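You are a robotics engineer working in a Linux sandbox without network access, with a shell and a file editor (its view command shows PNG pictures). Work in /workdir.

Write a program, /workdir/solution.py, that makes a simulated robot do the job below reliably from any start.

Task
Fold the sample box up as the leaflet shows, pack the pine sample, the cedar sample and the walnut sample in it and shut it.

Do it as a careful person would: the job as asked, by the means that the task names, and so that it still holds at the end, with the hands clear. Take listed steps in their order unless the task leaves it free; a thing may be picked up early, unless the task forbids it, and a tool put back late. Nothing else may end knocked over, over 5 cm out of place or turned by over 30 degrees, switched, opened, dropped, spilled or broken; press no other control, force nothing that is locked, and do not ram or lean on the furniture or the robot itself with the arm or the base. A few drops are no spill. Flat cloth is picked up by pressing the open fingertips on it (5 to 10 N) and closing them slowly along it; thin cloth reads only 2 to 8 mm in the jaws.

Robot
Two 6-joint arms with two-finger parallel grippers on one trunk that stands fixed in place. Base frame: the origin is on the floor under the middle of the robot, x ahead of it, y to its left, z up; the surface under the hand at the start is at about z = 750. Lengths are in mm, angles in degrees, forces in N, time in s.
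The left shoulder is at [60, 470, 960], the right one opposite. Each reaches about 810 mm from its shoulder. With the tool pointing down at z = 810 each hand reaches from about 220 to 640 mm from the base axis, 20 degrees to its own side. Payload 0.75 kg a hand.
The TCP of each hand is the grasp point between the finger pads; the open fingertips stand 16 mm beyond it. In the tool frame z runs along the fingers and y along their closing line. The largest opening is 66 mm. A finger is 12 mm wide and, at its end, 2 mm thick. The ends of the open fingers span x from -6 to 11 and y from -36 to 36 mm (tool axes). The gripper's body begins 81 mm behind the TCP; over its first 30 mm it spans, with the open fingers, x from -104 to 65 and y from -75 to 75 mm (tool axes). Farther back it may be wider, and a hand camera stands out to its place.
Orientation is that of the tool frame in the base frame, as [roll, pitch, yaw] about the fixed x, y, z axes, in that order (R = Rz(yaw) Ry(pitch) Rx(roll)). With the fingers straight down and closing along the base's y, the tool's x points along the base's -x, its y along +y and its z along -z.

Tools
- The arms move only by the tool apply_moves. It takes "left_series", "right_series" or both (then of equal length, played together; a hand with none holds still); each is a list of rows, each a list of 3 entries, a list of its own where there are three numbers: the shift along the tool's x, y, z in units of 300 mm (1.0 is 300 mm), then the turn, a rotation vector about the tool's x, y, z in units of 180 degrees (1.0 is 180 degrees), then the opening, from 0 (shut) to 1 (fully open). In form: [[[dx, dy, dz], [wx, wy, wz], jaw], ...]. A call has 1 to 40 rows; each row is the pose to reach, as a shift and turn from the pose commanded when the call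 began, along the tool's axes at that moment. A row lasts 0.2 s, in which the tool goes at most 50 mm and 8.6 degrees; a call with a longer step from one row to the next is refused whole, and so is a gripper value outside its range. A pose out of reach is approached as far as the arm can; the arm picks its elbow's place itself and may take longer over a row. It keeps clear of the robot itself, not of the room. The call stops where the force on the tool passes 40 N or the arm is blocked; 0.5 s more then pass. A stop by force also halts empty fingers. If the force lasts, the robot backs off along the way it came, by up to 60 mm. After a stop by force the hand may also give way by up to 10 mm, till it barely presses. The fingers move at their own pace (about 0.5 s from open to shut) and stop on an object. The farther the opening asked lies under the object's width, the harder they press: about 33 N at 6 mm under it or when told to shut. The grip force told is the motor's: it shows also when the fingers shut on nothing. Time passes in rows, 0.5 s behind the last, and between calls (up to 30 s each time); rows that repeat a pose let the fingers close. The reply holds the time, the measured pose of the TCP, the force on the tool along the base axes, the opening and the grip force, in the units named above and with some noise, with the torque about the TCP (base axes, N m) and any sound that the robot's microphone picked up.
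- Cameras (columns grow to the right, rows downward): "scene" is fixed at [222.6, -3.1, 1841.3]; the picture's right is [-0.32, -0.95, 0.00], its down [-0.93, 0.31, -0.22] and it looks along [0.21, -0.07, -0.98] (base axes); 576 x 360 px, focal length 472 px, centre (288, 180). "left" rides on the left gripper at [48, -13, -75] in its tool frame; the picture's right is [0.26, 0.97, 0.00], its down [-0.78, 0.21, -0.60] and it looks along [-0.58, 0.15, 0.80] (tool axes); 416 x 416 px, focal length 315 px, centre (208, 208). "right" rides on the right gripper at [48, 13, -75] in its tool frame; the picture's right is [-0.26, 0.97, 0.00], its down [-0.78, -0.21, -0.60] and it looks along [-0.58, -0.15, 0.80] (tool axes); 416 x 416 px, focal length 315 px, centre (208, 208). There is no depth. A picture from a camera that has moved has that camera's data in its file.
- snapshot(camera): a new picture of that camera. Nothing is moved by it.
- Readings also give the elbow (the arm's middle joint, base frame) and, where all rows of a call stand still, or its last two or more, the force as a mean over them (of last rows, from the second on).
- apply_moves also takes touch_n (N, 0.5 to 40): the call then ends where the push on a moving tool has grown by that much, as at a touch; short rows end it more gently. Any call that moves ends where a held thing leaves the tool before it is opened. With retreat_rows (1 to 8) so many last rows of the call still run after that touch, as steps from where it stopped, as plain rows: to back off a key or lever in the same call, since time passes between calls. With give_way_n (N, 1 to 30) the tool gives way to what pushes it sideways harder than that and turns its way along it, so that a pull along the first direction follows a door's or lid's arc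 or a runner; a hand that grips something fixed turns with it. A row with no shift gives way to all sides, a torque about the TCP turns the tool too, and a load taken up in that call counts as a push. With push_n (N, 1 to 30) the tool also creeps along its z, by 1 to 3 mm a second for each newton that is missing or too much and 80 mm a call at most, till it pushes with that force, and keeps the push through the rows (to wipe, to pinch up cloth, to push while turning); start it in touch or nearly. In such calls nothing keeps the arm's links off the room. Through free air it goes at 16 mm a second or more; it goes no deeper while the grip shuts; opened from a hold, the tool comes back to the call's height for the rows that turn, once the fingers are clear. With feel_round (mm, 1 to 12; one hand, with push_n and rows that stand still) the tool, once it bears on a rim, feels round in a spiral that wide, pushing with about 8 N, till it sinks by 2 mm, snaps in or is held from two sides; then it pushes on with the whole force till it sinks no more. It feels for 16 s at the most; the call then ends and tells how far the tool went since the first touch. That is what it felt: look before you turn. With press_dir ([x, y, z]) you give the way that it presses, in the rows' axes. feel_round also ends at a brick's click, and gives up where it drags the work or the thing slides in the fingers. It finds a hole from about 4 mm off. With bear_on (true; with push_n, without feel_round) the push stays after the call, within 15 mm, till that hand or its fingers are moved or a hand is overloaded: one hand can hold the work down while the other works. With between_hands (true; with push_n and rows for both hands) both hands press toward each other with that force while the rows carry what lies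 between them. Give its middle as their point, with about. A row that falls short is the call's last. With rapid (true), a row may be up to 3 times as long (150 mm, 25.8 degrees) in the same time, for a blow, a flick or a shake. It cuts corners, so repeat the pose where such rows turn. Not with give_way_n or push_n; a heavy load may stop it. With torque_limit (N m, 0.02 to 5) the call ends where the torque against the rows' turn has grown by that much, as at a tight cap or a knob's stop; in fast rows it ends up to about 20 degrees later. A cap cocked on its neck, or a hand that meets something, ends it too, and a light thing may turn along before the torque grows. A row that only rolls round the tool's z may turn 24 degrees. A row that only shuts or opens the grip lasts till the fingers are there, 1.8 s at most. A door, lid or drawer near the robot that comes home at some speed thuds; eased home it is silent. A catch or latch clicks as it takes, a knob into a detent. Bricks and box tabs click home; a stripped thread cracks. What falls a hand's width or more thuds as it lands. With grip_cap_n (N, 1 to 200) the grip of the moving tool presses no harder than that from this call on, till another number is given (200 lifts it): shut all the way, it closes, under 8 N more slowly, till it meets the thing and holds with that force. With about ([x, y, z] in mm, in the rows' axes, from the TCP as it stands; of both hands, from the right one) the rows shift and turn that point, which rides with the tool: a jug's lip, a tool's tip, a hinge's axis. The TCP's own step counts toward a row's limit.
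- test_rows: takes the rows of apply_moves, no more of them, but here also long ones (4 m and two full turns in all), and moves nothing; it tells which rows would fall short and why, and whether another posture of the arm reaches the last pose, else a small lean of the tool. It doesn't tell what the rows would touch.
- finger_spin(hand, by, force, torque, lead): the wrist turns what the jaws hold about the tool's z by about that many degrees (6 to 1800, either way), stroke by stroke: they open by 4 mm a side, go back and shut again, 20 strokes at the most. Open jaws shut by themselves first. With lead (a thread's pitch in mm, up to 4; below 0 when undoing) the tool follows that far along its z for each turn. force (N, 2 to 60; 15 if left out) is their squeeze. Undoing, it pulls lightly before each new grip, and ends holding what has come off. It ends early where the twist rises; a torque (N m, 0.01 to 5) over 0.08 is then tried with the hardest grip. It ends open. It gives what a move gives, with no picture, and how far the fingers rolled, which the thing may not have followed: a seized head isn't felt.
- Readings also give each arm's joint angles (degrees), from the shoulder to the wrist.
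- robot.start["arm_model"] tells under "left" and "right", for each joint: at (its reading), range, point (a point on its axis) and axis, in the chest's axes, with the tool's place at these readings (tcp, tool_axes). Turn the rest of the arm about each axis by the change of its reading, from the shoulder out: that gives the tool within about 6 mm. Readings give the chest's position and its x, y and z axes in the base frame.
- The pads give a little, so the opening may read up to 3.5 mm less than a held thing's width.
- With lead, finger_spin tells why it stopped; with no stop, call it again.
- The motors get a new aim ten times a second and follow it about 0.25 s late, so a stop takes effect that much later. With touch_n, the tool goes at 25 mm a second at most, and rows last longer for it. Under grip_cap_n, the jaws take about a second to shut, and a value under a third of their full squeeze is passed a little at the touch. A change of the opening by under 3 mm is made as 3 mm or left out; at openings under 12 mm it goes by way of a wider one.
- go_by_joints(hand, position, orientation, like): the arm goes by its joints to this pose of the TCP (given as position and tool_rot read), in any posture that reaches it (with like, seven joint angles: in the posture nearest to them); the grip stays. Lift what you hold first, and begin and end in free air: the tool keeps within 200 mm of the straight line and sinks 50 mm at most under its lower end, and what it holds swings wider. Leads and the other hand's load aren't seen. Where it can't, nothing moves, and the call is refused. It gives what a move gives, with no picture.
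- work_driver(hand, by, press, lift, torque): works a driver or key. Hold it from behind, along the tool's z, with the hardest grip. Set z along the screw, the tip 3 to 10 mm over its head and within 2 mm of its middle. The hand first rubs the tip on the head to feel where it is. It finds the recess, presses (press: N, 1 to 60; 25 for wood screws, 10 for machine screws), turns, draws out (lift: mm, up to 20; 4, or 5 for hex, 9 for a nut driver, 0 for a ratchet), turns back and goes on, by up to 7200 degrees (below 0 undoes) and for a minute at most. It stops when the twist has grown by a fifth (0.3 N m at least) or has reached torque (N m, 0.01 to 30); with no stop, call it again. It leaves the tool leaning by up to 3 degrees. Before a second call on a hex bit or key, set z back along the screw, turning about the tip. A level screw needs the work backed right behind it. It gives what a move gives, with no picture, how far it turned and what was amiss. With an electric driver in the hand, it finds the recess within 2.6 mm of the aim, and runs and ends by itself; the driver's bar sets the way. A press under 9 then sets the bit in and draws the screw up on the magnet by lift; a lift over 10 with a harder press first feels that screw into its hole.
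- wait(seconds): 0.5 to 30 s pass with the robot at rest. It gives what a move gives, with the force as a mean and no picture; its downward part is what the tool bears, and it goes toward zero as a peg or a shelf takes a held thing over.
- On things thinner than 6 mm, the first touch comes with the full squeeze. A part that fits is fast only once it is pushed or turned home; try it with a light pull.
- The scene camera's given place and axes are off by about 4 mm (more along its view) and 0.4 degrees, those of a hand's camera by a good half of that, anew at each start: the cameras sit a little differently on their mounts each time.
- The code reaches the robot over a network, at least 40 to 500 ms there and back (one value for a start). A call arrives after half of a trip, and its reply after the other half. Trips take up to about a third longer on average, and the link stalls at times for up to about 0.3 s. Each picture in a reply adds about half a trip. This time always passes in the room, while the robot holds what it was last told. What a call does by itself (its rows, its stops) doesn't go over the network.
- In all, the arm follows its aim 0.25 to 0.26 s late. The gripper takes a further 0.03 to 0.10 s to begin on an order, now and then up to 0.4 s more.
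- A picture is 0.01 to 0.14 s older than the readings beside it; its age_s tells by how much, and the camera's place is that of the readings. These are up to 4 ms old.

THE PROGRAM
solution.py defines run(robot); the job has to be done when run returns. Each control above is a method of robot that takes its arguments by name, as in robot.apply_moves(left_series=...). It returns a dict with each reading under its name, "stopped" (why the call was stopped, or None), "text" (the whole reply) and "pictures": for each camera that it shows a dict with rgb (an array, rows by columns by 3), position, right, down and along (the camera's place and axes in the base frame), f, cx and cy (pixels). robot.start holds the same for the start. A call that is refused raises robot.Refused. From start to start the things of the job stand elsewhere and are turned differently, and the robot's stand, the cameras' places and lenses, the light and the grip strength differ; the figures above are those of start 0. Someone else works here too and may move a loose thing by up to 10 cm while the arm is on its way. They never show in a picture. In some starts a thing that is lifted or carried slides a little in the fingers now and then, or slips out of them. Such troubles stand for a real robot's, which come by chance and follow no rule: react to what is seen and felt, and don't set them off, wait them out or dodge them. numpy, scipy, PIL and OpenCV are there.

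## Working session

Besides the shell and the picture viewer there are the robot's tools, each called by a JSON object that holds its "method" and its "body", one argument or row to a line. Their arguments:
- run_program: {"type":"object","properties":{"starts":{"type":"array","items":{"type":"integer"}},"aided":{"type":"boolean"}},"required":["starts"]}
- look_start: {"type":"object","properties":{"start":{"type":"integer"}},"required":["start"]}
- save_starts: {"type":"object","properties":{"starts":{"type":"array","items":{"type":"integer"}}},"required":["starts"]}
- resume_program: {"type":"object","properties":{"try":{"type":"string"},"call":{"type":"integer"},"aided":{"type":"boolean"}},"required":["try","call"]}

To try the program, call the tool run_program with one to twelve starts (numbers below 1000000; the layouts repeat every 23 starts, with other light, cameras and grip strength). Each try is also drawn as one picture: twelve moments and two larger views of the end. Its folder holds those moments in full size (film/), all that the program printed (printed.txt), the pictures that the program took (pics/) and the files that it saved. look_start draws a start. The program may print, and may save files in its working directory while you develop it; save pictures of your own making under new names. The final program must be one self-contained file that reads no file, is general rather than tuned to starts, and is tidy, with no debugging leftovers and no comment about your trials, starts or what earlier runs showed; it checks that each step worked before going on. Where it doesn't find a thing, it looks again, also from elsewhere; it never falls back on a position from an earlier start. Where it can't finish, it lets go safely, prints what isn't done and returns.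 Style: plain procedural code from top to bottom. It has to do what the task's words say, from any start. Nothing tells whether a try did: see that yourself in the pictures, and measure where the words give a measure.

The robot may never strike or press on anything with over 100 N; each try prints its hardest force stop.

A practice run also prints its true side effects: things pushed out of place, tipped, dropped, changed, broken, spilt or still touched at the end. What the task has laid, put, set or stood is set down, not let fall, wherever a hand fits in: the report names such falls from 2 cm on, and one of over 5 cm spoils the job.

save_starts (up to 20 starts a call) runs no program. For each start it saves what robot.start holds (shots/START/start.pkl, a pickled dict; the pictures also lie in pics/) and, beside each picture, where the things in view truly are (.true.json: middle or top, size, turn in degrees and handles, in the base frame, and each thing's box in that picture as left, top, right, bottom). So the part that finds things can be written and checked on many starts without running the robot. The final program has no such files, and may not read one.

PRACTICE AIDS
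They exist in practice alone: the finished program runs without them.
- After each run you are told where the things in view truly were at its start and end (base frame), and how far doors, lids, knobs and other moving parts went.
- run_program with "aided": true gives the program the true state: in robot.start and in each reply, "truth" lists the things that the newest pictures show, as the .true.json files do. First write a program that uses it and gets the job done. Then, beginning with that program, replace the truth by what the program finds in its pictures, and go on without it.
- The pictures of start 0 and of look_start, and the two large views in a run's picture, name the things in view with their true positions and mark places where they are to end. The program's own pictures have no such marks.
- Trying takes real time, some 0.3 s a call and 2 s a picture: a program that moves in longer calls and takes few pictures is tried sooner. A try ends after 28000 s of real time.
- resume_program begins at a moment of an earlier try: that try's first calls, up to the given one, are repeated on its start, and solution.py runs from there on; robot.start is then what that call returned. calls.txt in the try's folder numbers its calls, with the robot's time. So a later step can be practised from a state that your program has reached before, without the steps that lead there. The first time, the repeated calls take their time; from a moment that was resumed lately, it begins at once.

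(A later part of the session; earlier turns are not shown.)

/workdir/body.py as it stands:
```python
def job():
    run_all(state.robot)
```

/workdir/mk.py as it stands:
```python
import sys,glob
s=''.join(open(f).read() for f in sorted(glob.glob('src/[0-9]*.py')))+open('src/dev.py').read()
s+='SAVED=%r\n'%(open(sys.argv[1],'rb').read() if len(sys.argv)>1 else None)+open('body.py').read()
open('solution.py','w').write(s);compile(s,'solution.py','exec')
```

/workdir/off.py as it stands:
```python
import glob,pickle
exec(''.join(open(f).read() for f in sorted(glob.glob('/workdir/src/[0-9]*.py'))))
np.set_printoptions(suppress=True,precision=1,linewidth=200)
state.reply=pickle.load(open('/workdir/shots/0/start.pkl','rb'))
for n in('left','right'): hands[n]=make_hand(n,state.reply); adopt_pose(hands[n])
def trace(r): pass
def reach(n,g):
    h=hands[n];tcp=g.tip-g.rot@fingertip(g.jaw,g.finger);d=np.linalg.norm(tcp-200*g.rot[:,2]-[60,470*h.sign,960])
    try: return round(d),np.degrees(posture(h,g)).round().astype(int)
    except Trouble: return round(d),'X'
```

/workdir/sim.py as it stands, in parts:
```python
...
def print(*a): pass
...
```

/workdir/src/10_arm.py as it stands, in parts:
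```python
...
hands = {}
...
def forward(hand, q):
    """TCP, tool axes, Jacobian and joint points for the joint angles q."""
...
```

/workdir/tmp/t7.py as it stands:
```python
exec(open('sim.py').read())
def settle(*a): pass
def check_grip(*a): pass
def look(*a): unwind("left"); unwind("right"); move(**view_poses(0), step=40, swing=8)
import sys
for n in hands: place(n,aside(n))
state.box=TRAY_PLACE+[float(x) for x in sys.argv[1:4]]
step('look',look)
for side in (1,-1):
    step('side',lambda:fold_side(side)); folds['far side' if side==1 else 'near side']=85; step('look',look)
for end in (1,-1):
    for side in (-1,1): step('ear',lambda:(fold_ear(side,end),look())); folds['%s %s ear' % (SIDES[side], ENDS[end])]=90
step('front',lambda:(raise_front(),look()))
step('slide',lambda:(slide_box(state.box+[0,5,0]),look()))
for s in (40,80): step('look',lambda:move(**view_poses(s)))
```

```bash
cd /workdir; python3 tmp/t7.py 0 0 0 2>&1 | tail -5 | cut -c1-260; python3 mk.py
```

```text
ear: l[reach 513 j5 48..98 j4 36 j6 85 plat 206 xmax 514 zbody 60 card 39] r[reach 576 j5 40..100 j4 39 j6 72 plat 184 xmax 533 zbody 48 card 20] hands 29 arms 138 rows 71
front: l[reach 513 j5 35..98 j4 36 j6 85 plat 160 xmax 430 zbody 53 card 44] r[reach 583 j5 34..100 j4 55 j6 49 plat 170 xmax 461 zbody 53 card 73] hands 22 arms 118 rows 137
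slide: l[reach 512 j5 41..98 j4 0 j6 65 plat 159 xmax 451 zbody 78 card 51] r[reach 579 j5 39..100 j4 11 j6 46 plat 141 xmax 448 zbody 47 card 2] hands 64 arms 149 rows 32
look: l[reach 486 j5 87..92 j4 3 j6 63 plat 196 xmax 241 zbody 361 card 325] r[reach 557 j5 86..92 j4 7 j6 45 plat 185 xmax 248 zbody 340 card 330] hands 211 arms 287 rows 2
look: l[reach 438 j5 80..83 j4 7 j6 57 plat 191 xmax 197 zbody 358 card 324] r[reach 515 j5 76..80 j4 2 j6 40 plat 180 xmax 205 zbody 337 card 329] hands 211 arms 287 rows 2
```

{"method": "run_program", "body": {
  "starts": [200,201,203,204],
  "aided": true
}}

```text
start 200: the program ran to its end; ended at 831 s after 432 calls; force stops 0; side effects: none; picture: runs/074_start200/film.png
truly, at the start (base frame, mm): sample box middle [441.0, 10.0, 751.0], turned -11.0 degrees; pine sample middle [329.0, -266.0, 763.0], turned -115.0 degrees; sample box inside top [442.0, 11.0, 753.0], turned -11.0 degrees; cedar sample middle [418.0, -266.0, 763.0], turned -74.0 degrees; walnut sample middle [557.0, -262.0, 763.0], turned -75.0 degrees; sample box inner wall middle [408.0, -162.0, 752.0], turned to 0.0 degrees (shut 90.0, open 0.0); sample box wall top middle [413.0, -134.0, 752.0], turned to 0.0 degrees (shut 90.0, open 0.0); sample box left side middle [331.0, 31.0, 751.0], turned to 0.0 degrees (shut 90.0, open 0.0); sample box front wall middle [419.0, -105.0, 751.0], turned to 0.0 degrees (shut 90.0, open 0.0); sample box left back ear middle [354.0, 146.0, 752.0], turned to 0.0 degrees (shut 90.0, open 0.0); sample box left front ear middle [309.0, -84.0, 751.0], turned to 0.0 degrees (shut 90.0, open 0.0); sample box right front ear middle [529.0, -127.0, 751.0], turned to 0.0 degrees (shut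 90.0, open 0.0); sample box back wall middle [464.0, 125.0, 751.0], turned to -0.0 degrees (shut 90.0, open 0.0); sample box left lid wing middle [386.0, 258.0, 751.0], turned to 0.0 degrees (shut 90.0, open 0.0); sample box lid middle [486.0, 235.0, 751.0], turned to 0.0 degrees (shut 90.0, open 0.0); sample box right side middle [552.0, -12.0, 751.0], turned to 0.0 degrees (shut 90.0, open 0.0)
truly, at the end (base frame, mm): sample box wall top middle [401.0, -48.0, 803.0], turned to 86.5 degrees (shut 90.0, open 0.0); sample box lid flap middle [401.0, -40.0, 782.0], turned to 86.1 degrees (shut 90.0, open 0.0); sample box front wall middle [401.0, -51.0, 777.0], turned to 89.5 degrees (shut 90.0, open 0.0); sample box inner wall middle [401.0, -44.0, 778.0], turned to 94.0 degrees (shut 90.0, open 0.0); sample box lid middle [401.0, 48.0, 803.0], turned to 92.3 degrees (shut 90.0, open 0.0); sample box left lid wing middle [319.0, 45.0, 783.0], turned to 88.0 degrees (shut 90.0, open 0.0); sample box right side middle [488.0, 41.0, 777.0], turned to 90.0 degrees (shut 90.0, open 0.0); sample box left side middle [315.0, 41.0, 777.0], turned to 90.0 degrees (shut 90.0, open 0.0); sample box back wall middle [402.0, 134.0, 777.0], turned to 87.5 degrees (shut 90.0, open 0.0)
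truly, parts that move: sample box inner wall turns from 90 (shut) to 0 (open) degrees: 0 at the start, 0 to 111.2 on the way, 94 at the end; sample box wall top turns from 90 (shut) to 0 (open) degrees: 0 at the start, 0 to 97 on the way, 86.5 at the end; sample box left side turns from 90 (shut) to 0 (open) degrees: 0 at the start, 0 to 160.8 on the way, 90 at the end; sample box front wall turns from 90 (shut) to 0 (open) degrees: 0 at the start, -0.1 to 90.7 on the way, 89.5 at the end; sample box left back ear turns from 90 (shut) to 0 (open) degrees: 0 at the start, -77.9 to 154.6 on the way, 89.5 at the end; sample box left front ear turns from 90 (shut) to 0 (open) degrees: 0 at the start, -78 to 154.7 on the way, 89.6 at the end; sample box right front ear turns from 90 (shut) to 0 (open) degrees: 0 at the start, -77.7 to 155.2 on the way, 89.6 at the end; sample box back wall turns from 90 (shut) to 0 (open) degrees: -0 at the start, -0.6 to 90.5 on the way, 87.5 at the end
30  0.93 436,10,-11  
39 rtfs 0.93 428,68,-3  
48 rtfs 0.94 421,82,-0  
70 rtfs 0.93 420,83,1  fs=96 ffe=-44 fbe=-42
90 rtns 0.93 419,79,1  ns=95 nfe=-44 nbe=-42
111 ftnbe 0.91 419,78,2  ns=85 nfe=-22 nbe=90
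130 ftfbe 0.91 421,79,2  fs=92 ffe=-23 fbe=94
150 ftnfe 0.91 424,80,2  nfe=93
folding the far front ear: a pose is out of the right arm's reach
160 ftffe 0.91 426,82,2  fbe=87
169 ftffe 0.91 420,82,1  
187 ftffe 0.91 421,84,1  ffe=94
209 rtfw 0.89 420,84,1  fw=47 iw=15
#221 432s lock_front | l* [-5 77 2] e[-0.3 1.1 -0.7] F[2 -2 17] 17 w0.0/22 | r [-3 -86 9] e[-2.6 1.9 -2. ] F[-2 -1 10] 10 w9.2/8 heard: click, click
228 ltfw 0.85 421,88,1  ns=88 ffe=80(90) nfe=77(90) fw=80(90) iw=75(90)
246 rtl 0.91 422,89,1  ffe=90 nfe=90 fbe=92 fw=90 iw=90 bw=41 l=17
259 ftfw 0.88 404,61,10  
279 ftfw 0.89 404,60,11  f=-16 fw=88
303 ftnw 0.88 402,61,11  l=13 f=2 nw=88
325 ftf 0.91 402,61,11  bw=10 f=57
338 ptps 0.90 395,40,-0  
364 ptps 0.90 395,40,-0  
385 ptcs 0.91 395,39,-0  f=54(58)
413 ptws 0.91 395,39,-0  l=17(14) f=52(58)
432 stl 0.82 397,43,0  fbe=85(90) nbe=85 bw=86 l=89(92) f=33(86) fw=78(88) nw=82(88)
The box is folded, packed and shut.

start 201: the program ran to its end; ended at 923 s after 416 calls; force stops 0; side effects: none; picture: runs/074_start201/film.png
truly, at the start (base frame, mm): sample box middle [470.0, 45.0, 751.0], turned -9.0 degrees; pine sample middle [400.0, -302.0, 763.0], turned -76.0 degrees; sample box inside top [470.0, 47.0, 753.0], turned -9.0 degrees; cedar sample middle [474.0, -278.0, 763.0], turned -87.0 degrees; walnut sample middle [539.0, -311.0, 763.0], turned -81.0 degrees; sample box inner wall middle [442.0, -127.0, 751.0], turned to 0.0 degrees (shut 90.0, open 0.0); sample box wall top middle [447.0, -99.0, 751.0], turned to -0.0 degrees (shut 90.0, open 0.0); sample box left side middle [359.0, 63.0, 751.0], turned to 0.0 degrees (shut 90.0, open 0.0); sample box left front ear middle [341.0, -53.0, 751.0], turned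 to -0.0 degrees (shut 90.0, open 0.0); sample box front wall middle [451.0, -71.0, 751.0], turned to -0.0 degrees (shut 90.0, open 0.0); sample box left back ear middle [378.0, 178.0, 751.0], turned to 0.0 degrees (shut 90.0, open 0.0); sample box right front ear middle [562.0, -89.0, 751.0], turned to -0.0 degrees (shut 90.0, open 0.0); sample box back wall middle [489.0, 161.0, 751.0], turned to -0.0 degrees (shut 90.0, open 0.0); sample box left lid wing middle [407.0, 291.0, 751.0], turned to 0.0 degrees (shut 90.0, open 0.0); sample box right side middle [581.0, 27.0, 751.0], turned to 0.0 degrees (shut 90.0, open 0.0); sample box lid middle [507.0, 271.0, 751.0], turned to 0.0 degrees (shut 90.0, open 0.0)
truly, at the end (base frame, mm): sample box wall top middle [399.0, -44.0, 803.0], turned to 84.0 degrees (shut 90.0, open 0.0); sample box front wall middle [399.0, -48.0, 777.0], turned to 89.5 degrees (shut 90.0, open 0.0); sample box lid flap middle [399.0, -36.0, 781.0], turned to 85.8 degrees (shut 90.0, open 0.0); sample box inner wall middle [399.0, -41.0, 778.0], turned to 96.5 degrees (shut 90.0, open 0.0); sample box lid middle [399.0, 51.0, 802.0], turned to 92.5 degrees (shut 90.0, open 0.0); sample box right lid wing middle [482.0, 48.0, 782.0], turned to 88.0 degrees (shut 90.0, open 0.0); sample box left lid wing middle [316.0, 48.0, 782.0], turned to 88.0 degrees (shut 90.0, open 0.0); sample box right side middle [486.0, 45.0, 777.0], turned to 89.9 degrees (shut 90.0, open 0.0); sample box left side middle [313.0, 44.0, 777.0], turned to 89.9 degrees (shut 90.0, open 0.0); sample box back wall middle [399.0, 137.0, 777.0], turned to 87.5 degrees (shut 90.0, open 0.0); leaflet middle [760.0, 6.0, 883.0], turned -85.0 degrees
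truly, parts that move: sample box inner wall turns from 90 (shut) to 0 (open) degrees: 0 at the start, 0 to 111.4 on the way, 96.5 at the end; sample box wall top turns from 90 (shut) to 0 (open) degrees: -0 at the start, -0 to 96.5 on the way, 84 at the end; sample box left side turns from 90 (shut) to 0 (open) degrees: 0 at the start, 0 to 160.9 on the way, 89.9 at the end; sample box left front ear turns from 90 (shut) to 0 (open) degrees: -0 at the start, -78.4 to 155.2 on the way, 89.6 at the end; sample box front wall turns from 90 (shut) to 0 (open) degrees: -0 at the start, -0.1 to 90.8 on the way, 89.5 at the end; sample box left back ear turns from 90 (shut) to 0 (open) degrees: 0 at the start, -78.4 to 157.4 on the way, 89.5 at the end; sample box right front ear turns from 90 (shut) to 0 (open) degrees: -0 at the start, -78.9 to 156 on the way, 89.6 at the end; sample box back wall turns from 90 (shut) to 0 (open) degrees: -0 at the start, -0.2 to 90.6 on the way, 87.5 at the end
30  0.92 472,42,-9  
39 rtfs 0.93 435,76,-2  
48 rtfs 0.93 419,84,1  
69 rtfs 0.92 416,83,2  fs=96 ffe=-45 fbe=-44
89 rtns 0.92 415,81,2  ns=96 nfe=-45 nbe=-44
108 ftnbe 0.91 414,81,3  ns=86 nfe=-22 nbe=91
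128 ftfbe 0.91 414,80,3  fs=90 ffe=-23 fbe=93
150 ftnfe 0.90 414,79,3  nfe=94
168 ftffe 0.90 415,80,3  ffe=94
190 rtfw 0.88 416,80,3  fw=43(48) iw=14
#202 460s lock_front | l* [-2 77 6] e[-0. 1.3 -0.2] F[3 -3 17] 18 w0.0/19 | r [0 -88 14] e[0.5 0.3 3. ] F[-1 -1 16] 16 w8.9/10 heard: click, click
209 ltfw 0.83 417,84,4  ffe=101(90) nfe=101(90) fw=81(90) iw=71(90)
228 rtl 0.89 419,82,4  ns=90 ffe=90 nfe=90 nbe=94 fw=90 iw=90 bw=42 l=17
244 ftfw 0.88 407,60,10  
263 ftfw 0.87 405,61,11  f=-16 fw=87
287 ftnw 0.88 404,62,10  bw=38 f=2 nw=87
307 ftf 0.89 403,63,10  bw=8 l=14 f=56
320 ptps 0.90 396,40,-0  bw=0(7) l=26(14) f=42(58)
346 ptps 0.89 396,40,-0  bw=0(7) l=26(14) f=42(58)
372 ptcs 0.88 396,39,-0  bw=0(7) l=26(14) f=41(58)
397 ptws 0.88 396,39,-0  bw=0(7) l=27(14) f=38(58)
416 stl 0.86 401,43,0  fbe=83(90) nbe=88 bw=91(88) l=89(92) f=70(86) fw=66(88) nw=90
The box is folded, packed and shut.

start 203: the program ran to its end; ended at 963 s after 467 calls; force stops 1, the hardest at 40 N; side effects: none; picture: runs/074_start203/film.png
truly, at the start (base frame, mm): sample box middle [396.0, 12.0, 751.0], turned 15.0 degrees; pine sample middle [372.0, -276.0, 763.0], turned -93.0 degrees; sample box inside top [395.0, 14.0, 753.0], turned 15.0 degrees; cedar sample middle [440.0, -309.0, 763.0], turned -89.0 degrees; walnut sample middle [577.0, -273.0, 763.0], turned -76.0 degrees; sample box left side middle [287.0, -17.0, 751.0], turned to 0.0 degrees (shut 90.0, open 0.0); sample box left back ear middle [258.0, 96.0, 751.0], turned to 0.0 degrees (shut 90.0, open 0.0); sample box back wall middle [366.0, 125.0, 751.0], turned to -0.0 degrees (shut 90.0, open 0.0); sample box left front ear middle [317.0, -130.0, 751.0], turned to -0.0 degrees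 (shut 90.0, open 0.0); sample box left lid wing middle [238.0, 211.0, 751.0], turned to 0.0 degrees (shut 90.0, open 0.0); sample box inner wall middle [440.0, -157.0, 751.0], turned to -0.0 degrees (shut 90.0, open 0.0); sample box front wall middle [426.0, -101.0, 751.0], turned to -0.0 degrees (shut 90.0, open 0.0); sample box lid middle [337.0, 234.0, 751.0], turned to -0.0 degrees (shut 90.0, open 0.0); sample box right side middle [504.0, 41.0, 751.0], turned to 0.0 degrees (shut 90.0, open 0.0); sample box wall top middle [433.0, -129.0, 751.0], turned to -0.0 degrees (shut 90.0, open 0.0); sample box right back ear middle [474.0, 153.0, 751.0], turned to 0.0 degrees (shut 90.0, open 0.0)
truly, at the end (base frame, mm): sample box wall top middle [397.0, -43.0, 803.0], turned to 83.5 degrees (shut 90.0, open 0.0); sample box front wall middle [397.0, -47.0, 777.0], turned to 89.5 degrees (shut 90.0, open 0.0); sample box inner wall middle [397.0, -40.0, 778.0], turned to 97.0 degrees (shut 90.0, open 0.0); sample box lid flap middle [397.0, -35.0, 780.0], turned to 85.3 degrees (shut 90.0, open 0.0); sample box lid middle [395.0, 52.0, 802.0], turned to 93.1 degrees (shut 90.0, open 0.0); sample box right side middle [482.0, 47.0, 777.0], turned to 90.0 degrees (shut 90.0, open 0.0); sample box left lid wing middle [312.0, 48.0, 782.0], turned to 88.0 degrees (shut 90.0, open 0.0); sample box left side middle [309.0, 44.0, 777.0], turned to 90.0 degrees (shut 90.0, open 0.0); sample box back wall middle [394.0, 138.0, 777.0], turned to 87.5 degrees (shut 90.0, open 0.0)
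truly, parts that move: sample box left side turns from 90 (shut) to 0 (open) degrees: 0 at the start, 0 to 160.9 on the way, 90 at the end; sample box left back ear turns from 90 (shut) to 0 (open) degrees: 0 at the start, -78.4 to 154.6 on the way, 89.5 at the end; sample box back wall turns from 90 (shut) to 0 (open) degrees: -0 at the start, -0.3 to 90.5 on the way, 87.5 at the end; sample box left front ear turns from 90 (shut) to 0 (open) degrees: -0 at the start, -78.4 to 152.2 on the way, 89.6 at the end; sample box left lid wing turns from 90 (shut) to 0 (open) degrees: 0 at the start, 0 to 150.2 on the way, 88 at the end; sample box inner wall turns from 90 (shut) to 0 (open) degrees: -0 at the start, -0 to 110.6 on the way, 97 at the end; sample box front wall turns from 90 (shut) to 0 (open) degrees: -0 at the start, -0.2 to 91.2 on the way, 89.5 at the end; sample box lid turns from 90 (shut) to 0 (open) degrees: -0 at the start, -1.2 to 93.1 on the way, 93.1 at the end
30  0.94 397,9,15  
39 rtfs 0.94 414,61,9  
48 rtfs 0.94 425,83,1  
57 rtfs 0.94 419,83,1  
78 rtfs 0.93 416,83,2  fs=97 ffe=-45 fbe=-44
98 rtns 0.93 418,82,2  ns=95 nfe=-45 nbe=-43
118 ftnbe 0.91 417,81,2  ns=86 nfe=-22 nbe=89
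138 ftfbe 0.91 417,80,2  fs=90 ffe=-22 fbe=94
158 ftnfe 0.91 416,84,2  nfe=91
#168 344s fold_ear | l* [88 45 22] e[0.1 0.4 -0.2] F[1 -1 13] 13 w2.1/22 | r [117 -118 27] e[0.7 0.4 15. ] F[-5 -3 4] 7 w52.8/0 right hand out of reach, approached as far as the arm can: row 4 (row 4: joint 2 at its end (1 is at the shoulder); short by 8.0 mm and 0.0 degrees)
folding the far front ear: the right hand fell short of a pose
176 ftffe 0.91 414,86,0  fbe=89
192 ftffe 0.91 411,91,-2  ffe=98
#199 407s prise | l* [-4 70 6] e[0.2 -0.4 -0.1] F[1 -1 2] 3 w0.0/18 | r [-1 -212 2] e[-1.1 -14. 1.8] F[3 3 3] 5 w66.0/0 stopped in row 3 (right hand): the force on the tool passed its limit at 40 N (the readings are from after the stop); the commanded pose is now the me
raising the front wall: a move was stopped: stopped in row 3 (right hand): the force on the tool passed its limit at 40 N (the readings are from after the stop); the commanded pose is now the measured one
207 rtfw 0.91 411,92,-2  
229 rtfw 0.88 410,91,-1  fw=48 iw=15
#241 505s lock_front | l* [-1 78 6] e[0.4 1.5 -0.1] F[0 0 20] 20 w0.0/15 | r [-3 -87 10] e[-2.5 0.6 -0.9] F[-5 -8 14] 17 w9.0/9 heard: click, click
248 ltfw 0.84 414,95,-0  ffe=103(90) nfe=100(90) fw=81(90) iw=67(90)
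267 rtl 0.92 412,95,-0  ns=90 ffe=90 nfe=90 fw=90 iw=90 bw=42 l=18
281 ftfw 0.90 404,62,11  
301 ftfw 0.90 403,64,11  f=-15 fw=86
323 ftnw 0.90 403,66,10  bw=34 f=1 nw=87
345 ftf 0.90 401,67,11  bw=8 l=13 f=60
357 ptps 0.91 395,40,0  bw=2(6) l=22(15) f=51(60)
378 ptps 0.91 395,40,0  l=22(15) f=50(60)
packing the cedar sample: a move was stopped: stopped in row 4 (right hand): the held thing left the tool; the commanded pose is now the measured one
395 ptcs 0.90 395,40,0  l=22(15) f=51(60)
418 ptcs 0.90 395,40,0  l=22(15) f=49(60)
448 ptws 0.90 395,40,0  l=23(15) f=47(60)
467 stl 0.86 397,46,1 e[1. 4. 0.] fbe=83(90) nbe=84 bw=83(88) l=92 f=72(85) fw=72(88) nw=81(88)
The box is folded, packed and shut.

start 204: the program ran to its end; ended at 749 s after 404 calls; force stops 0; side effects: none; picture: runs/074_start204/film.png
truly, at the start (base frame, mm): sample box middle [392.0, 29.0, 751.0], turned 5.0 degrees; pine sample middle [394.0, -252.0, 763.0], turned -98.0 degrees; sample box inside top [391.0, 30.0, 753.0], turned 5.0 degrees; cedar sample middle [494.0, -246.0, 763.0], turned -91.0 degrees; walnut sample middle [588.0, -267.0, 763.0], turned -116.0 degrees; sample box left side middle [280.0, 18.0, 751.0], turned to 0.0 degrees (shut 90.0, open 0.0); sample box inner wall middle [408.0, -145.0, 751.0], turned to -0.0 degrees (shut 90.0, open 0.0); sample box left back ear middle [269.0, 134.0, 751.0], turned to 0.0 degrees (shut 90.0, open 0.0); sample box wall top middle [405.0, -117.0, 751.0], turned to -0.0 degrees (shut 90.0, open 0.0); sample box back wall middle [381.0, 145.0, 751.0], turned to -0.0 degrees (shut 90.0, open 0.0); sample box left front ear middle [291.0, -99.0, 751.0], turned to -0.0 degrees (shut 90.0, open 0.0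); sample box front wall middle [402.0, -88.0, 751.0], turned to -0.0 degrees (shut 90.0, open 0.0); sample box left lid wing middle [269.0, 251.0, 751.0], turned to 0.0 degrees (shut 90.0, open 0.0); sample box right side middle [503.0, 39.0, 751.0], turned to 0.0 degrees (shut 90.0, open 0.0); sample box lid middle [371.0, 257.0, 751.0], turned to 0.0 degrees (shut 90.0, open 0.0); sample box right back ear middle [492.0, 155.0, 751.0], turned to 0.0 degrees (shut 90.0, open 0.0)
truly, at the end (base frame, mm): sample box wall top middle [405.0, -47.0, 803.0], turned to 84.8 degrees (shut 90.0, open 0.0); sample box front wall middle [405.0, -50.0, 777.0], turned to 89.5 degrees (shut 90.0, open 0.0); sample box lid flap middle [405.0, -39.0, 782.0], turned to 85.9 degrees (shut 90.0, open 0.0); sample box inner wall middle [405.0, -43.0, 778.0], turned to 95.7 degrees (shut 90.0, open 0.0); sample box lid middle [404.0, 49.0, 803.0], turned to 92.5 degrees (shut 90.0, open 0.0); sample box right lid wing middle [487.0, 47.0, 783.0], turned to 88.0 degrees (shut 90.0, open 0.0); sample box right side middle [490.0, 43.0, 777.0], turned to 90.0 degrees (shut 90.0, open 0.0); sample box left lid wing middle [321.0, 45.0, 783.0], turned to 88.0 degrees (shut 90.0, open 0.0); sample box left side middle [317.0, 41.0, 777.0], turned to 89.9 degrees (shut 90.0, open 0.0); sample box back wall middle [403.0, 135.0, 777.0], turned to 87.5 degrees (shut 90.0, open 0.0)
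truly, parts that move: sample box left side turns from 90 (shut) to 0 (open) degrees: 0 at the start, 0 to 161.2 on the way, 89.9 at the end; sample box inner wall turns from 90 (shut) to 0 (open) degrees: -0 at the start, -0 to 110.2 on the way, 95.7 at the end; sample box left back ear turns from 90 (shut) to 0 (open) degrees: 0 at the start, -78.9 to 156.1 on the way, 89.5 at the end; sample box wall top turns from 90 (shut) to 0 (open) degrees: -0 at the start, -0 to 96.4 on the way, 84.8 at the end; sample box back wall turns from 90 (shut) to 0 (open) degrees: -0 at the start, -0.3 to 90.5 on the way, 87.5 at the end; sample box left front ear turns from 90 (shut) to 0 (open) degrees: -0 at the start, -78.9 to 150 on the way, 89.6 at the end; sample box front wall turns from 90 (shut) to 0 (open) degrees: -0 at the start, -0.1 to 90.7 on the way, 89.5 at the end; sample box left lid wing turns from 90 (shut) to 0 (open) degrees: 0 at the start, 0 to 150 on the way, 88 at the end
30  0.93 385,30,5  
39 rtfs 0.94 417,77,-0  
48 rtfs 0.93 417,82,0  
70 rtfs 0.93 414,82,1  fs=96 ffe=-44 fbe=-43
90 rtns 0.93 413,80,1  ns=96 nfe=-45 nbe=-43
108 ftnbe 0.92 411,79,2  ns=86 nfe=-23 nbe=91
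128 ftfbe 0.92 412,78,2  fs=91 ffe=-23 fbe=91
147 ftnfe 0.92 411,79,2  nfe=90
163 ftffe 0.92 411,82,1  ffe=95
185 rtfw 0.89 412,83,2  fw=48 iw=8(16)
#197 375s lock_front | l* [-3 77 4] e[-0.7 1.4 -0.4] F[2 -2 16] 16 w0.0/18 | r [1 -88 11] e[0.9 -0.2 -0.1] F[-1 -2 11] 12 w9.0/9 heard: click, click
204 ltfw 0.84 413,85,2  fs=88 ffe=102(90) nfe=102(90) fw=81(90) iw=67(90)
224 rtl 0.91 413,85,3  ns=90 ffe=90 nfe=90 fw=90 iw=90 bw=41 l=17
237 ftfw 0.89 406,59,10  
258 ftfw 0.89 405,60,10  f=-16 fw=86
281 ftnw 0.90 404,62,10  bw=38 f=2 nw=88
303 ftf 0.90 403,64,10  bw=7 f=56
316 ptps 0.91 395,41,1  
337 ptps 0.91 395,41,0  
355 ptcs 0.91 395,41,1  
385 ptws 0.90 395,41,1  
404 stl 0.83 396,55,-0 e[-1. 12. -1.] fbe=81(90) nbe=85 bw=91(88) l=81(92) f=42(86) fw=82(88) nw=81(88)
The box is folded, packed and shut.
```

```bash
cd /workdir; cp -r src bak/src074
sed -n '/== 192 /,/== 207 /p' runs/074_start203/log.txt | cut -c1-170; sed -n '/== 207 /,/rim/p' runs/074_start203/log.txt | cut -c1-170;  sed -n '/== 158 /,/== 176 /p' runs/074_start203/log.txt | cut -c1-150; sed -n '/== 150 /,/== 160 /p' runs/074_start200/log.txt | cut -c1-150; python3 - <<'E'
exec(open('off.py').read())
print(np.degrees(hands['right'].limits))
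E
```

```text
== 192 ftffe 0.91 411,91,-2  ffe=98
#193 396s hold_down | l [-1 69 101] e[-1.1 0.6 1.1] F[1 0 3] 3 w0.0/17
#194 398s hold_down | l [-4 70 6] e[-4. 2. 1.2] F[-4 3 15] 16 w0.0/18
#195 399s bear | l [-4 70 6] e[-0.1 -0.1 0.1] F[-1 0 10] 10 w0.0/17
#196 400s bear | l [-4 70 6] e[0.1 0.1 -0.1] F[1 3 16] 16 w0.0/17
#197 404s prise | l* [-4 70 6] e[-0. -0. -0.2] F[0 3 16] 16 w0.0/18 | r [-1 -213 73] e[-0.7 -7.2 -12.4] F[2 1 3] 4 w66.0/0
#198 406s prise | l* [-4 70 6] e[0.3 0.1 -0.4] F[2 1 16] 16 w0.0/17 | r [-1 -212 2] e[-0.9 -6.1 1.6] F[-4 -7 28] 29 w66.0/0
#199 407s prise | l* [-4 70 6] e[0.2 -0.4 -0.1] F[1 -1 2] 3 w0.0/18 | r [-1 -212 2] e[-1.1 -14. 1.8] F[3 3 3] 5 w66.0/0 stopped in row 3 (right hand): the force on the to
#200 409s back_off | l [-4 70 6] e[-0.2 0.2 0.2] F[-3 2 2] 4 w0.0/18
#201 412s back_off | l [-2 89 115] e[1. 1.4 -2.4] F[0 0 -5] 5 w0.0/17
#202 413s back_off | r [0 -180 11] e[-0.1 -0. 0.1] F[-8 -9 6] 14 w66.0/0
#203 416s back_off | r [-1 -193 121] e[-2.1 -0.4 -3.3] F[0 0 -5] 5 w66.0/0
#204 419s look | l [7 216 279] e[1.6 1. -1. ] F[-9 3 -5] 10 w66.0/0 | r [4 -202 268] e[-1.5 -1.8 -1.7] F[-7 -7 -4] 11 w66.0/0
== 207 rtfw 0.91 411,92,-2  
== 207 rtfw 0.91 411,92,-2  
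#208 426s hold_down | l [-1 71 97] e[-0.8 3. -2.8] F[1 1 3] 3 w0.0/16
#209 428s hold_down | l [-3 70 6] e[-2.9 2.1 1. ] F[-4 5 17] 19 w0.0/17
#210 429s bear | l [-3 70 6] e[0. -0.1 0.1] F[2 -1 14] 14 w0.0/17
#211 430s bear | l [-3 70 6] e[-0. 0. -0.2] F[2 2 18] 18 w0.0/17
#212 434s prise | l* [-3 70 6] e[-0.1 0. -0.1] F[1 2 18] 19 w0.0/16 | r [-1 -208 82] e[-0.8 -1.5 -2.5] F[1 0 3] 3 w66.0/0
#213 436s prise | l* [-3 70 6] e[0. 0. -0.2] F[3 2 17] 17 w0.0/17 | r [-2 -209 2] e[-1.6 -2.6 1.6] F[-2 -3 17] 17 w66.0/0
#214 438s prise | l* [-3 70 6] e[0. 0.1 -0.3] F[4 2 19] 19 w0.0/17 | r [0 -198 2] e[-0.2 0.4 1.7] F[-4 -18 12] 21 w66.0/0
#215 443s prise | l* [-3 72 6] e[0.3 1.7 -0.4] F[2 3 18] 19 w0.0/17 | r [2 -174 44] e[2.1 -0.5 0.3] F[-3 -16 10] 19 w66.0/0
rim [28.2 44.3] 52.56417560679803
== 158 ftnfe 0.91 416,84,2  nfe=91
#159 331s take_side | l [88 47 96] e[1.5 0.9 1.5] F[-9 5 2] 11 w42.9/0
#160 332s take_side | l [83 48 22] e[-3.4 1.5 -0.3] F[-2 2 3] 4 w42.9/0
#161 334s settle | l [88 46 23] e[1.4 -0.2 1.2] F[-8 5 4] 10 w42.9/0
#162 334s settle | l [88 44 24] e[1.2 -1.6 1.6] F[-8 5 3] 10 w42.9/0
#163 336s settle | l [86 47 20] e[-0.9 0.9 -1.8] F[1 -1 1] 2 w42.9/0
#164 337s settle | l [84 46 21] e[-2.3 0.2 -1.2] F[-6 4 1] 7 w42.9/0
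#165 338s take_side | l [88 45 22] e[-0.6 -1.2 0.2] F[-9 4 3] 11 w2.1/22
#166 339s bear | l [88 45 22] e[0.1 0.4 -0.2] F[0 -1 14] 14 w2.1/22
#167 342s fold_ear | l* [88 45 22] e[0.1 0.4 -0.2] F[0 -2 13] 13 w2.1/22 | r [115 -118 81] e[-1.2 0.6 -0.9] F[-13 -8 0] 16 w52.8/0
#168 344s fold_ear | l* [88 45 22] e[0.1 0.4 -0.2] F[1 -1 13] 13 w2.1/22 | r [117 -118 27] e[0.7 0.4 15. ] F[-5 -3 4] 7 w52.8/0 right hand out of reac
#169 345s back_off | l [86 46 16] e[-2. 0.6 -6.5] F[-3 1 -2] 3 w15.3/0
#170 348s back_off | l [90 67 130] e[1.1 -0.8 -1. ] F[1 -1 -5] 5 w15.3/0
#171 350s back_off | r [90 -121 19] e[-1.6 -3.2 -13.6] F[3 2 2] 5 w52.8/0
#172 352s back_off | r [101 -145 125] e[0.2 -3.5 -15. ] F[9 4 -3] 10 w52.8/0
#173 354s look | l [8 216 285] e[2.5 1.3 4.8] F[1 0 -4] 4 w66.0/0 | r [7 -204 258] e[1.7 -3.7 -11.9] F[1 1 -4] 4 w65.7/0
== 176 ftffe 0.91 414,86,0  fbe=89
== 150 ftnfe 0.91 424,80,2  nfe=93
#151 294s take_side | l [85 48 95] e[-0.2 1.9 0.3] F[-10 6 2] 11 w42.9/0
#152 295s take_side | l [85 46 23] e[-0.7 -0.2 1.2] F[1 0 3] 3 w42.9/0
#153 297s take_side | l [89 45 22] e[0.3 -1.1 -0. ] F[-11 6 2] 13 w1.9/29
#154 298s bear | l [89 47 21] e[-0.1 1.6 -1.1] F[-2 -1 12] 12 w1.9/29
#155 300s back_off | l [85 51 11] e[-3.5 4. -9.8] F[0 0 -5] 5 w14.8/0
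#156 302s back_off | l [89 71 129] e[0.2 2. -0.8] F[-1 0 -5] 5 w14.8/0
#157 304s look | l [2 214 279] e[1.6 -0.7 -1.1] F[0 1 -5] 5 w65.7/0 | r [1 -201 270] e[0.2 -1.4 0.5] F[-12 -11 -7] 18 w66.0/0
== 160 ftffe 0.91 426,82,2  fbe=87
[[-175.  175.]
 [-104.   70.]
 [   2.  178.]
 [-175.  175.]
 [-105.  126.]
 [-175.  175.]]
```

```bash
cd /workdir; python3 - <<'E'
exec(open('off.py').read())
h=hands['right']
for q2 in(60,64,67,70):
  out=[]
  for q3 in(2,10,20,30,40,50,60):
    p=forward(h,np.radians([40,q2,q3,0,60,0]))[3]; w=p[4]-[60,-470,960]; out.append('%d/%d'%(np.linalg.norm(w),w[2]))
  print(q2,out)
print(p[:5])
E
for a in "0 0 0" "10 12 4" "10 12 -4" "-10 -12 4"; do echo $a; python3 tmp/t7.py $a 2>&1 | grep -v ^look | sed -E 's/ j4 [0-9]+ j6 [0-9]+ plat [0-9]+ xmax [0-9]+//g' | cut -c1-150; done
```

```text
60 ['603/239', '605/200', '603/150', '597/98', '586/46', '571/-4', '551/-51']
64 ['603/199', '605/160', '603/109', '597/57', '586/5', '571/-44', '551/-89']
67 ['603/169', '605/129', '603/78', '597/25', '586/-25', '571/-73', '551/-118']
70 ['603/139', '605/98', '603/46', '597/-5', '586/-55', '571/-103', '551/-146']
[[  60.  -470.   911.9]
 [  60.  -470.   960. ]
 [ 291.5 -275.7 1006.6]
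 [ 408.9 -177.3  878.1]
 [ 467.6 -128.   813.8]]
0 0 0
side: l[reach 582 j5 51..93 zbody 41 card 39] r[reach 567 j5 29..93 zbody 33 card 32] hands 30 arms 89 rows 115
side: l[reach 488 j5 16..92 zbody 53 card 56] r[reach 572 j5 40..93 zbody 35 card 25] hands 15 arms 65 rows 118 [ 22.   5. 153.] [-42. -25.  38.] [ 46
ear: l[reach 513 j5 20..98 zbody 84 card 47] r[reach 576 j5 32..100 zbody 78 card 53] hands 20 arms 95 rows 104
ear: l[reach 519 j5 37..98 zbody 64 card 36] r[reach 577 j5 52..100 zbody 52 card 18] hands 44 arms 157 rows 70
ear: l[reach 513 j5 24..98 zbody 85 card 56] r[reach 576 j5 26..100 zbody 72 card 45] hands 21 arms 79 rows 104
ear: l[reach 513 j5 48..98 zbody 60 card 39] r[reach 576 j5 40..100 zbody 48 card 20] hands 29 arms 138 rows 71
front: l[reach 513 j5 35..98 zbody 53 card 44] r[reach 583 j5 34..100 zbody 53 card 73] hands 22 arms 118 rows 137
slide: l[reach 512 j5 41..98 zbody 78 card 51] r[reach 579 j5 39..100 zbody 47 card 2] hands 64 arms 149 rows 32
10 12 4
side: l[reach 573 j5 49..92 zbody 41 card 39] r[reach 588 j5 35..99 zbody 33 card 32] hands 30 arms 89 rows 115
side: l[reach 478 j5 15..91 zbody 53 card 56] r[reach 593 j5 48..101 zbody 35 card 25] hands 15 arms 62 rows 118 [ 22.   5. 153.] [-42. -25.  38.] [ 4
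ear: l[reach 502 j5 20..97 zbody 84 card 47] r[reach 596 j5 35..107 zbody 78 card 53] hands 20 arms 95 rows 104
TROUBLE a pose is out of the right arm's reach
ear: hands -1 arms -1 rows 0
ear: l[reach 502 j5 23..97 zbody 85 card 56] r[reach 597 j5 28..107 zbody 72 card 45] hands 21 arms 79 rows 104
TROUBLE a pose is out of the right arm's reach
ear: l[reach 501 j5 46..92 zbody 60 card 39] hands 168 arms 245 rows 19
front: l[reach 502 j5 33..97 zbody 53 card 44] r[reach 603 j5 40..107 zbody 53 card 73] hands 22 arms 118 rows 134
slide: l[reach 502 j5 40..97 zbody 78 card 51] r[reach 597 j5 45..107 zbody 47 card 2] hands 64 arms 149 rows 32
10 12 -4
side: l[reach 597 j5 56..95 zbody 41 card 39] r[reach 566 j5 30..91 zbody 33 card 32] hands 30 arms 89 rows 115
side: l[reach 499 j5 20..93 zbody 53 card 56] r[reach 574 j5 39..92 zbody 35 card 25] hands 15 arms 67 rows 118 [ 22.   5. 153.] [-42. -25.  38.] [ 46
ear: l[reach 524 j5 19..100 zbody 84 card 47] r[reach 573 j5 33..98 zbody 78 card 53] hands 20 arms 95 rows 104
ear: l[reach 540 j5 41..100 zbody 64 card 36] r[reach 577 j5 50..98 zbody 52 card 18] hands 44 arms 157 rows 70
ear: l[reach 524 j5 26..100 zbody 85 card 56] r[reach 573 j5 29..98 zbody 72 card 45] hands 21 arms 79 rows 104
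ear: l[reach 525 j5 53..100 zbody 60 card 39] r[reach 573 j5 38..98 zbody 48 card 20] hands 29 arms 138 rows 72
front: l[reach 524 j5 39..100 zbody 53 card 44] r[reach 594 j5 31..98 zbody 53 card 73] hands 22 arms 118 rows 137
slide: l[reach 524 j5 43..100 zbody 78 card 51] r[reach 574 j5 42..98 zbody 47 card 2] hands 64 arms 149 rows 32
-10 -12 4
side: l[reach 566 j5 46..91 zbody 41 card 39] r[reach 565 j5 29..93 zbody 33 card 32] hands 30 arms 89 rows 115
side: l[reach 476 j5 13..90 zbody 53 card 56] r[reach 570 j5 40..94 zbody 35 card 25] hands 15 arms 63 rows 118 [ 22.   5. 153.] [-42. -25.  38.] [ 46
ear: l[reach 499 j5 22..97 zbody 84 card 47] r[reach 575 j5 31..100 zbody 78 card 53] hands 20 arms 95 rows 104
ear: l[reach 499 j5 33..97 zbody 64 card 36] r[reach 576 j5 55..100 zbody 52 card 18] hands 44 arms 157 rows 70
ear: l[reach 499 j5 22..97 zbody 85 card 56] r[reach 575 j5 23..100 zbody 72 card 45] hands 21 arms 79 rows 104
ear: l[reach 499 j5 43..97 zbody 60 card 39] r[reach 580 j5 41..100 zbody 48 card 20] hands 29 arms 138 rows 71
front: l[reach 499 j5 31..97 zbody 53 card 44] r[reach 575 j5 38..100 zbody 53 card 73] hands 22 arms 118 rows 137
slide: l[reach 497 j5 39..97 zbody 78 card 51] r[reach 577 j5 38..101 zbody 47 card 2] hands 64 arms 149 rows 32
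```

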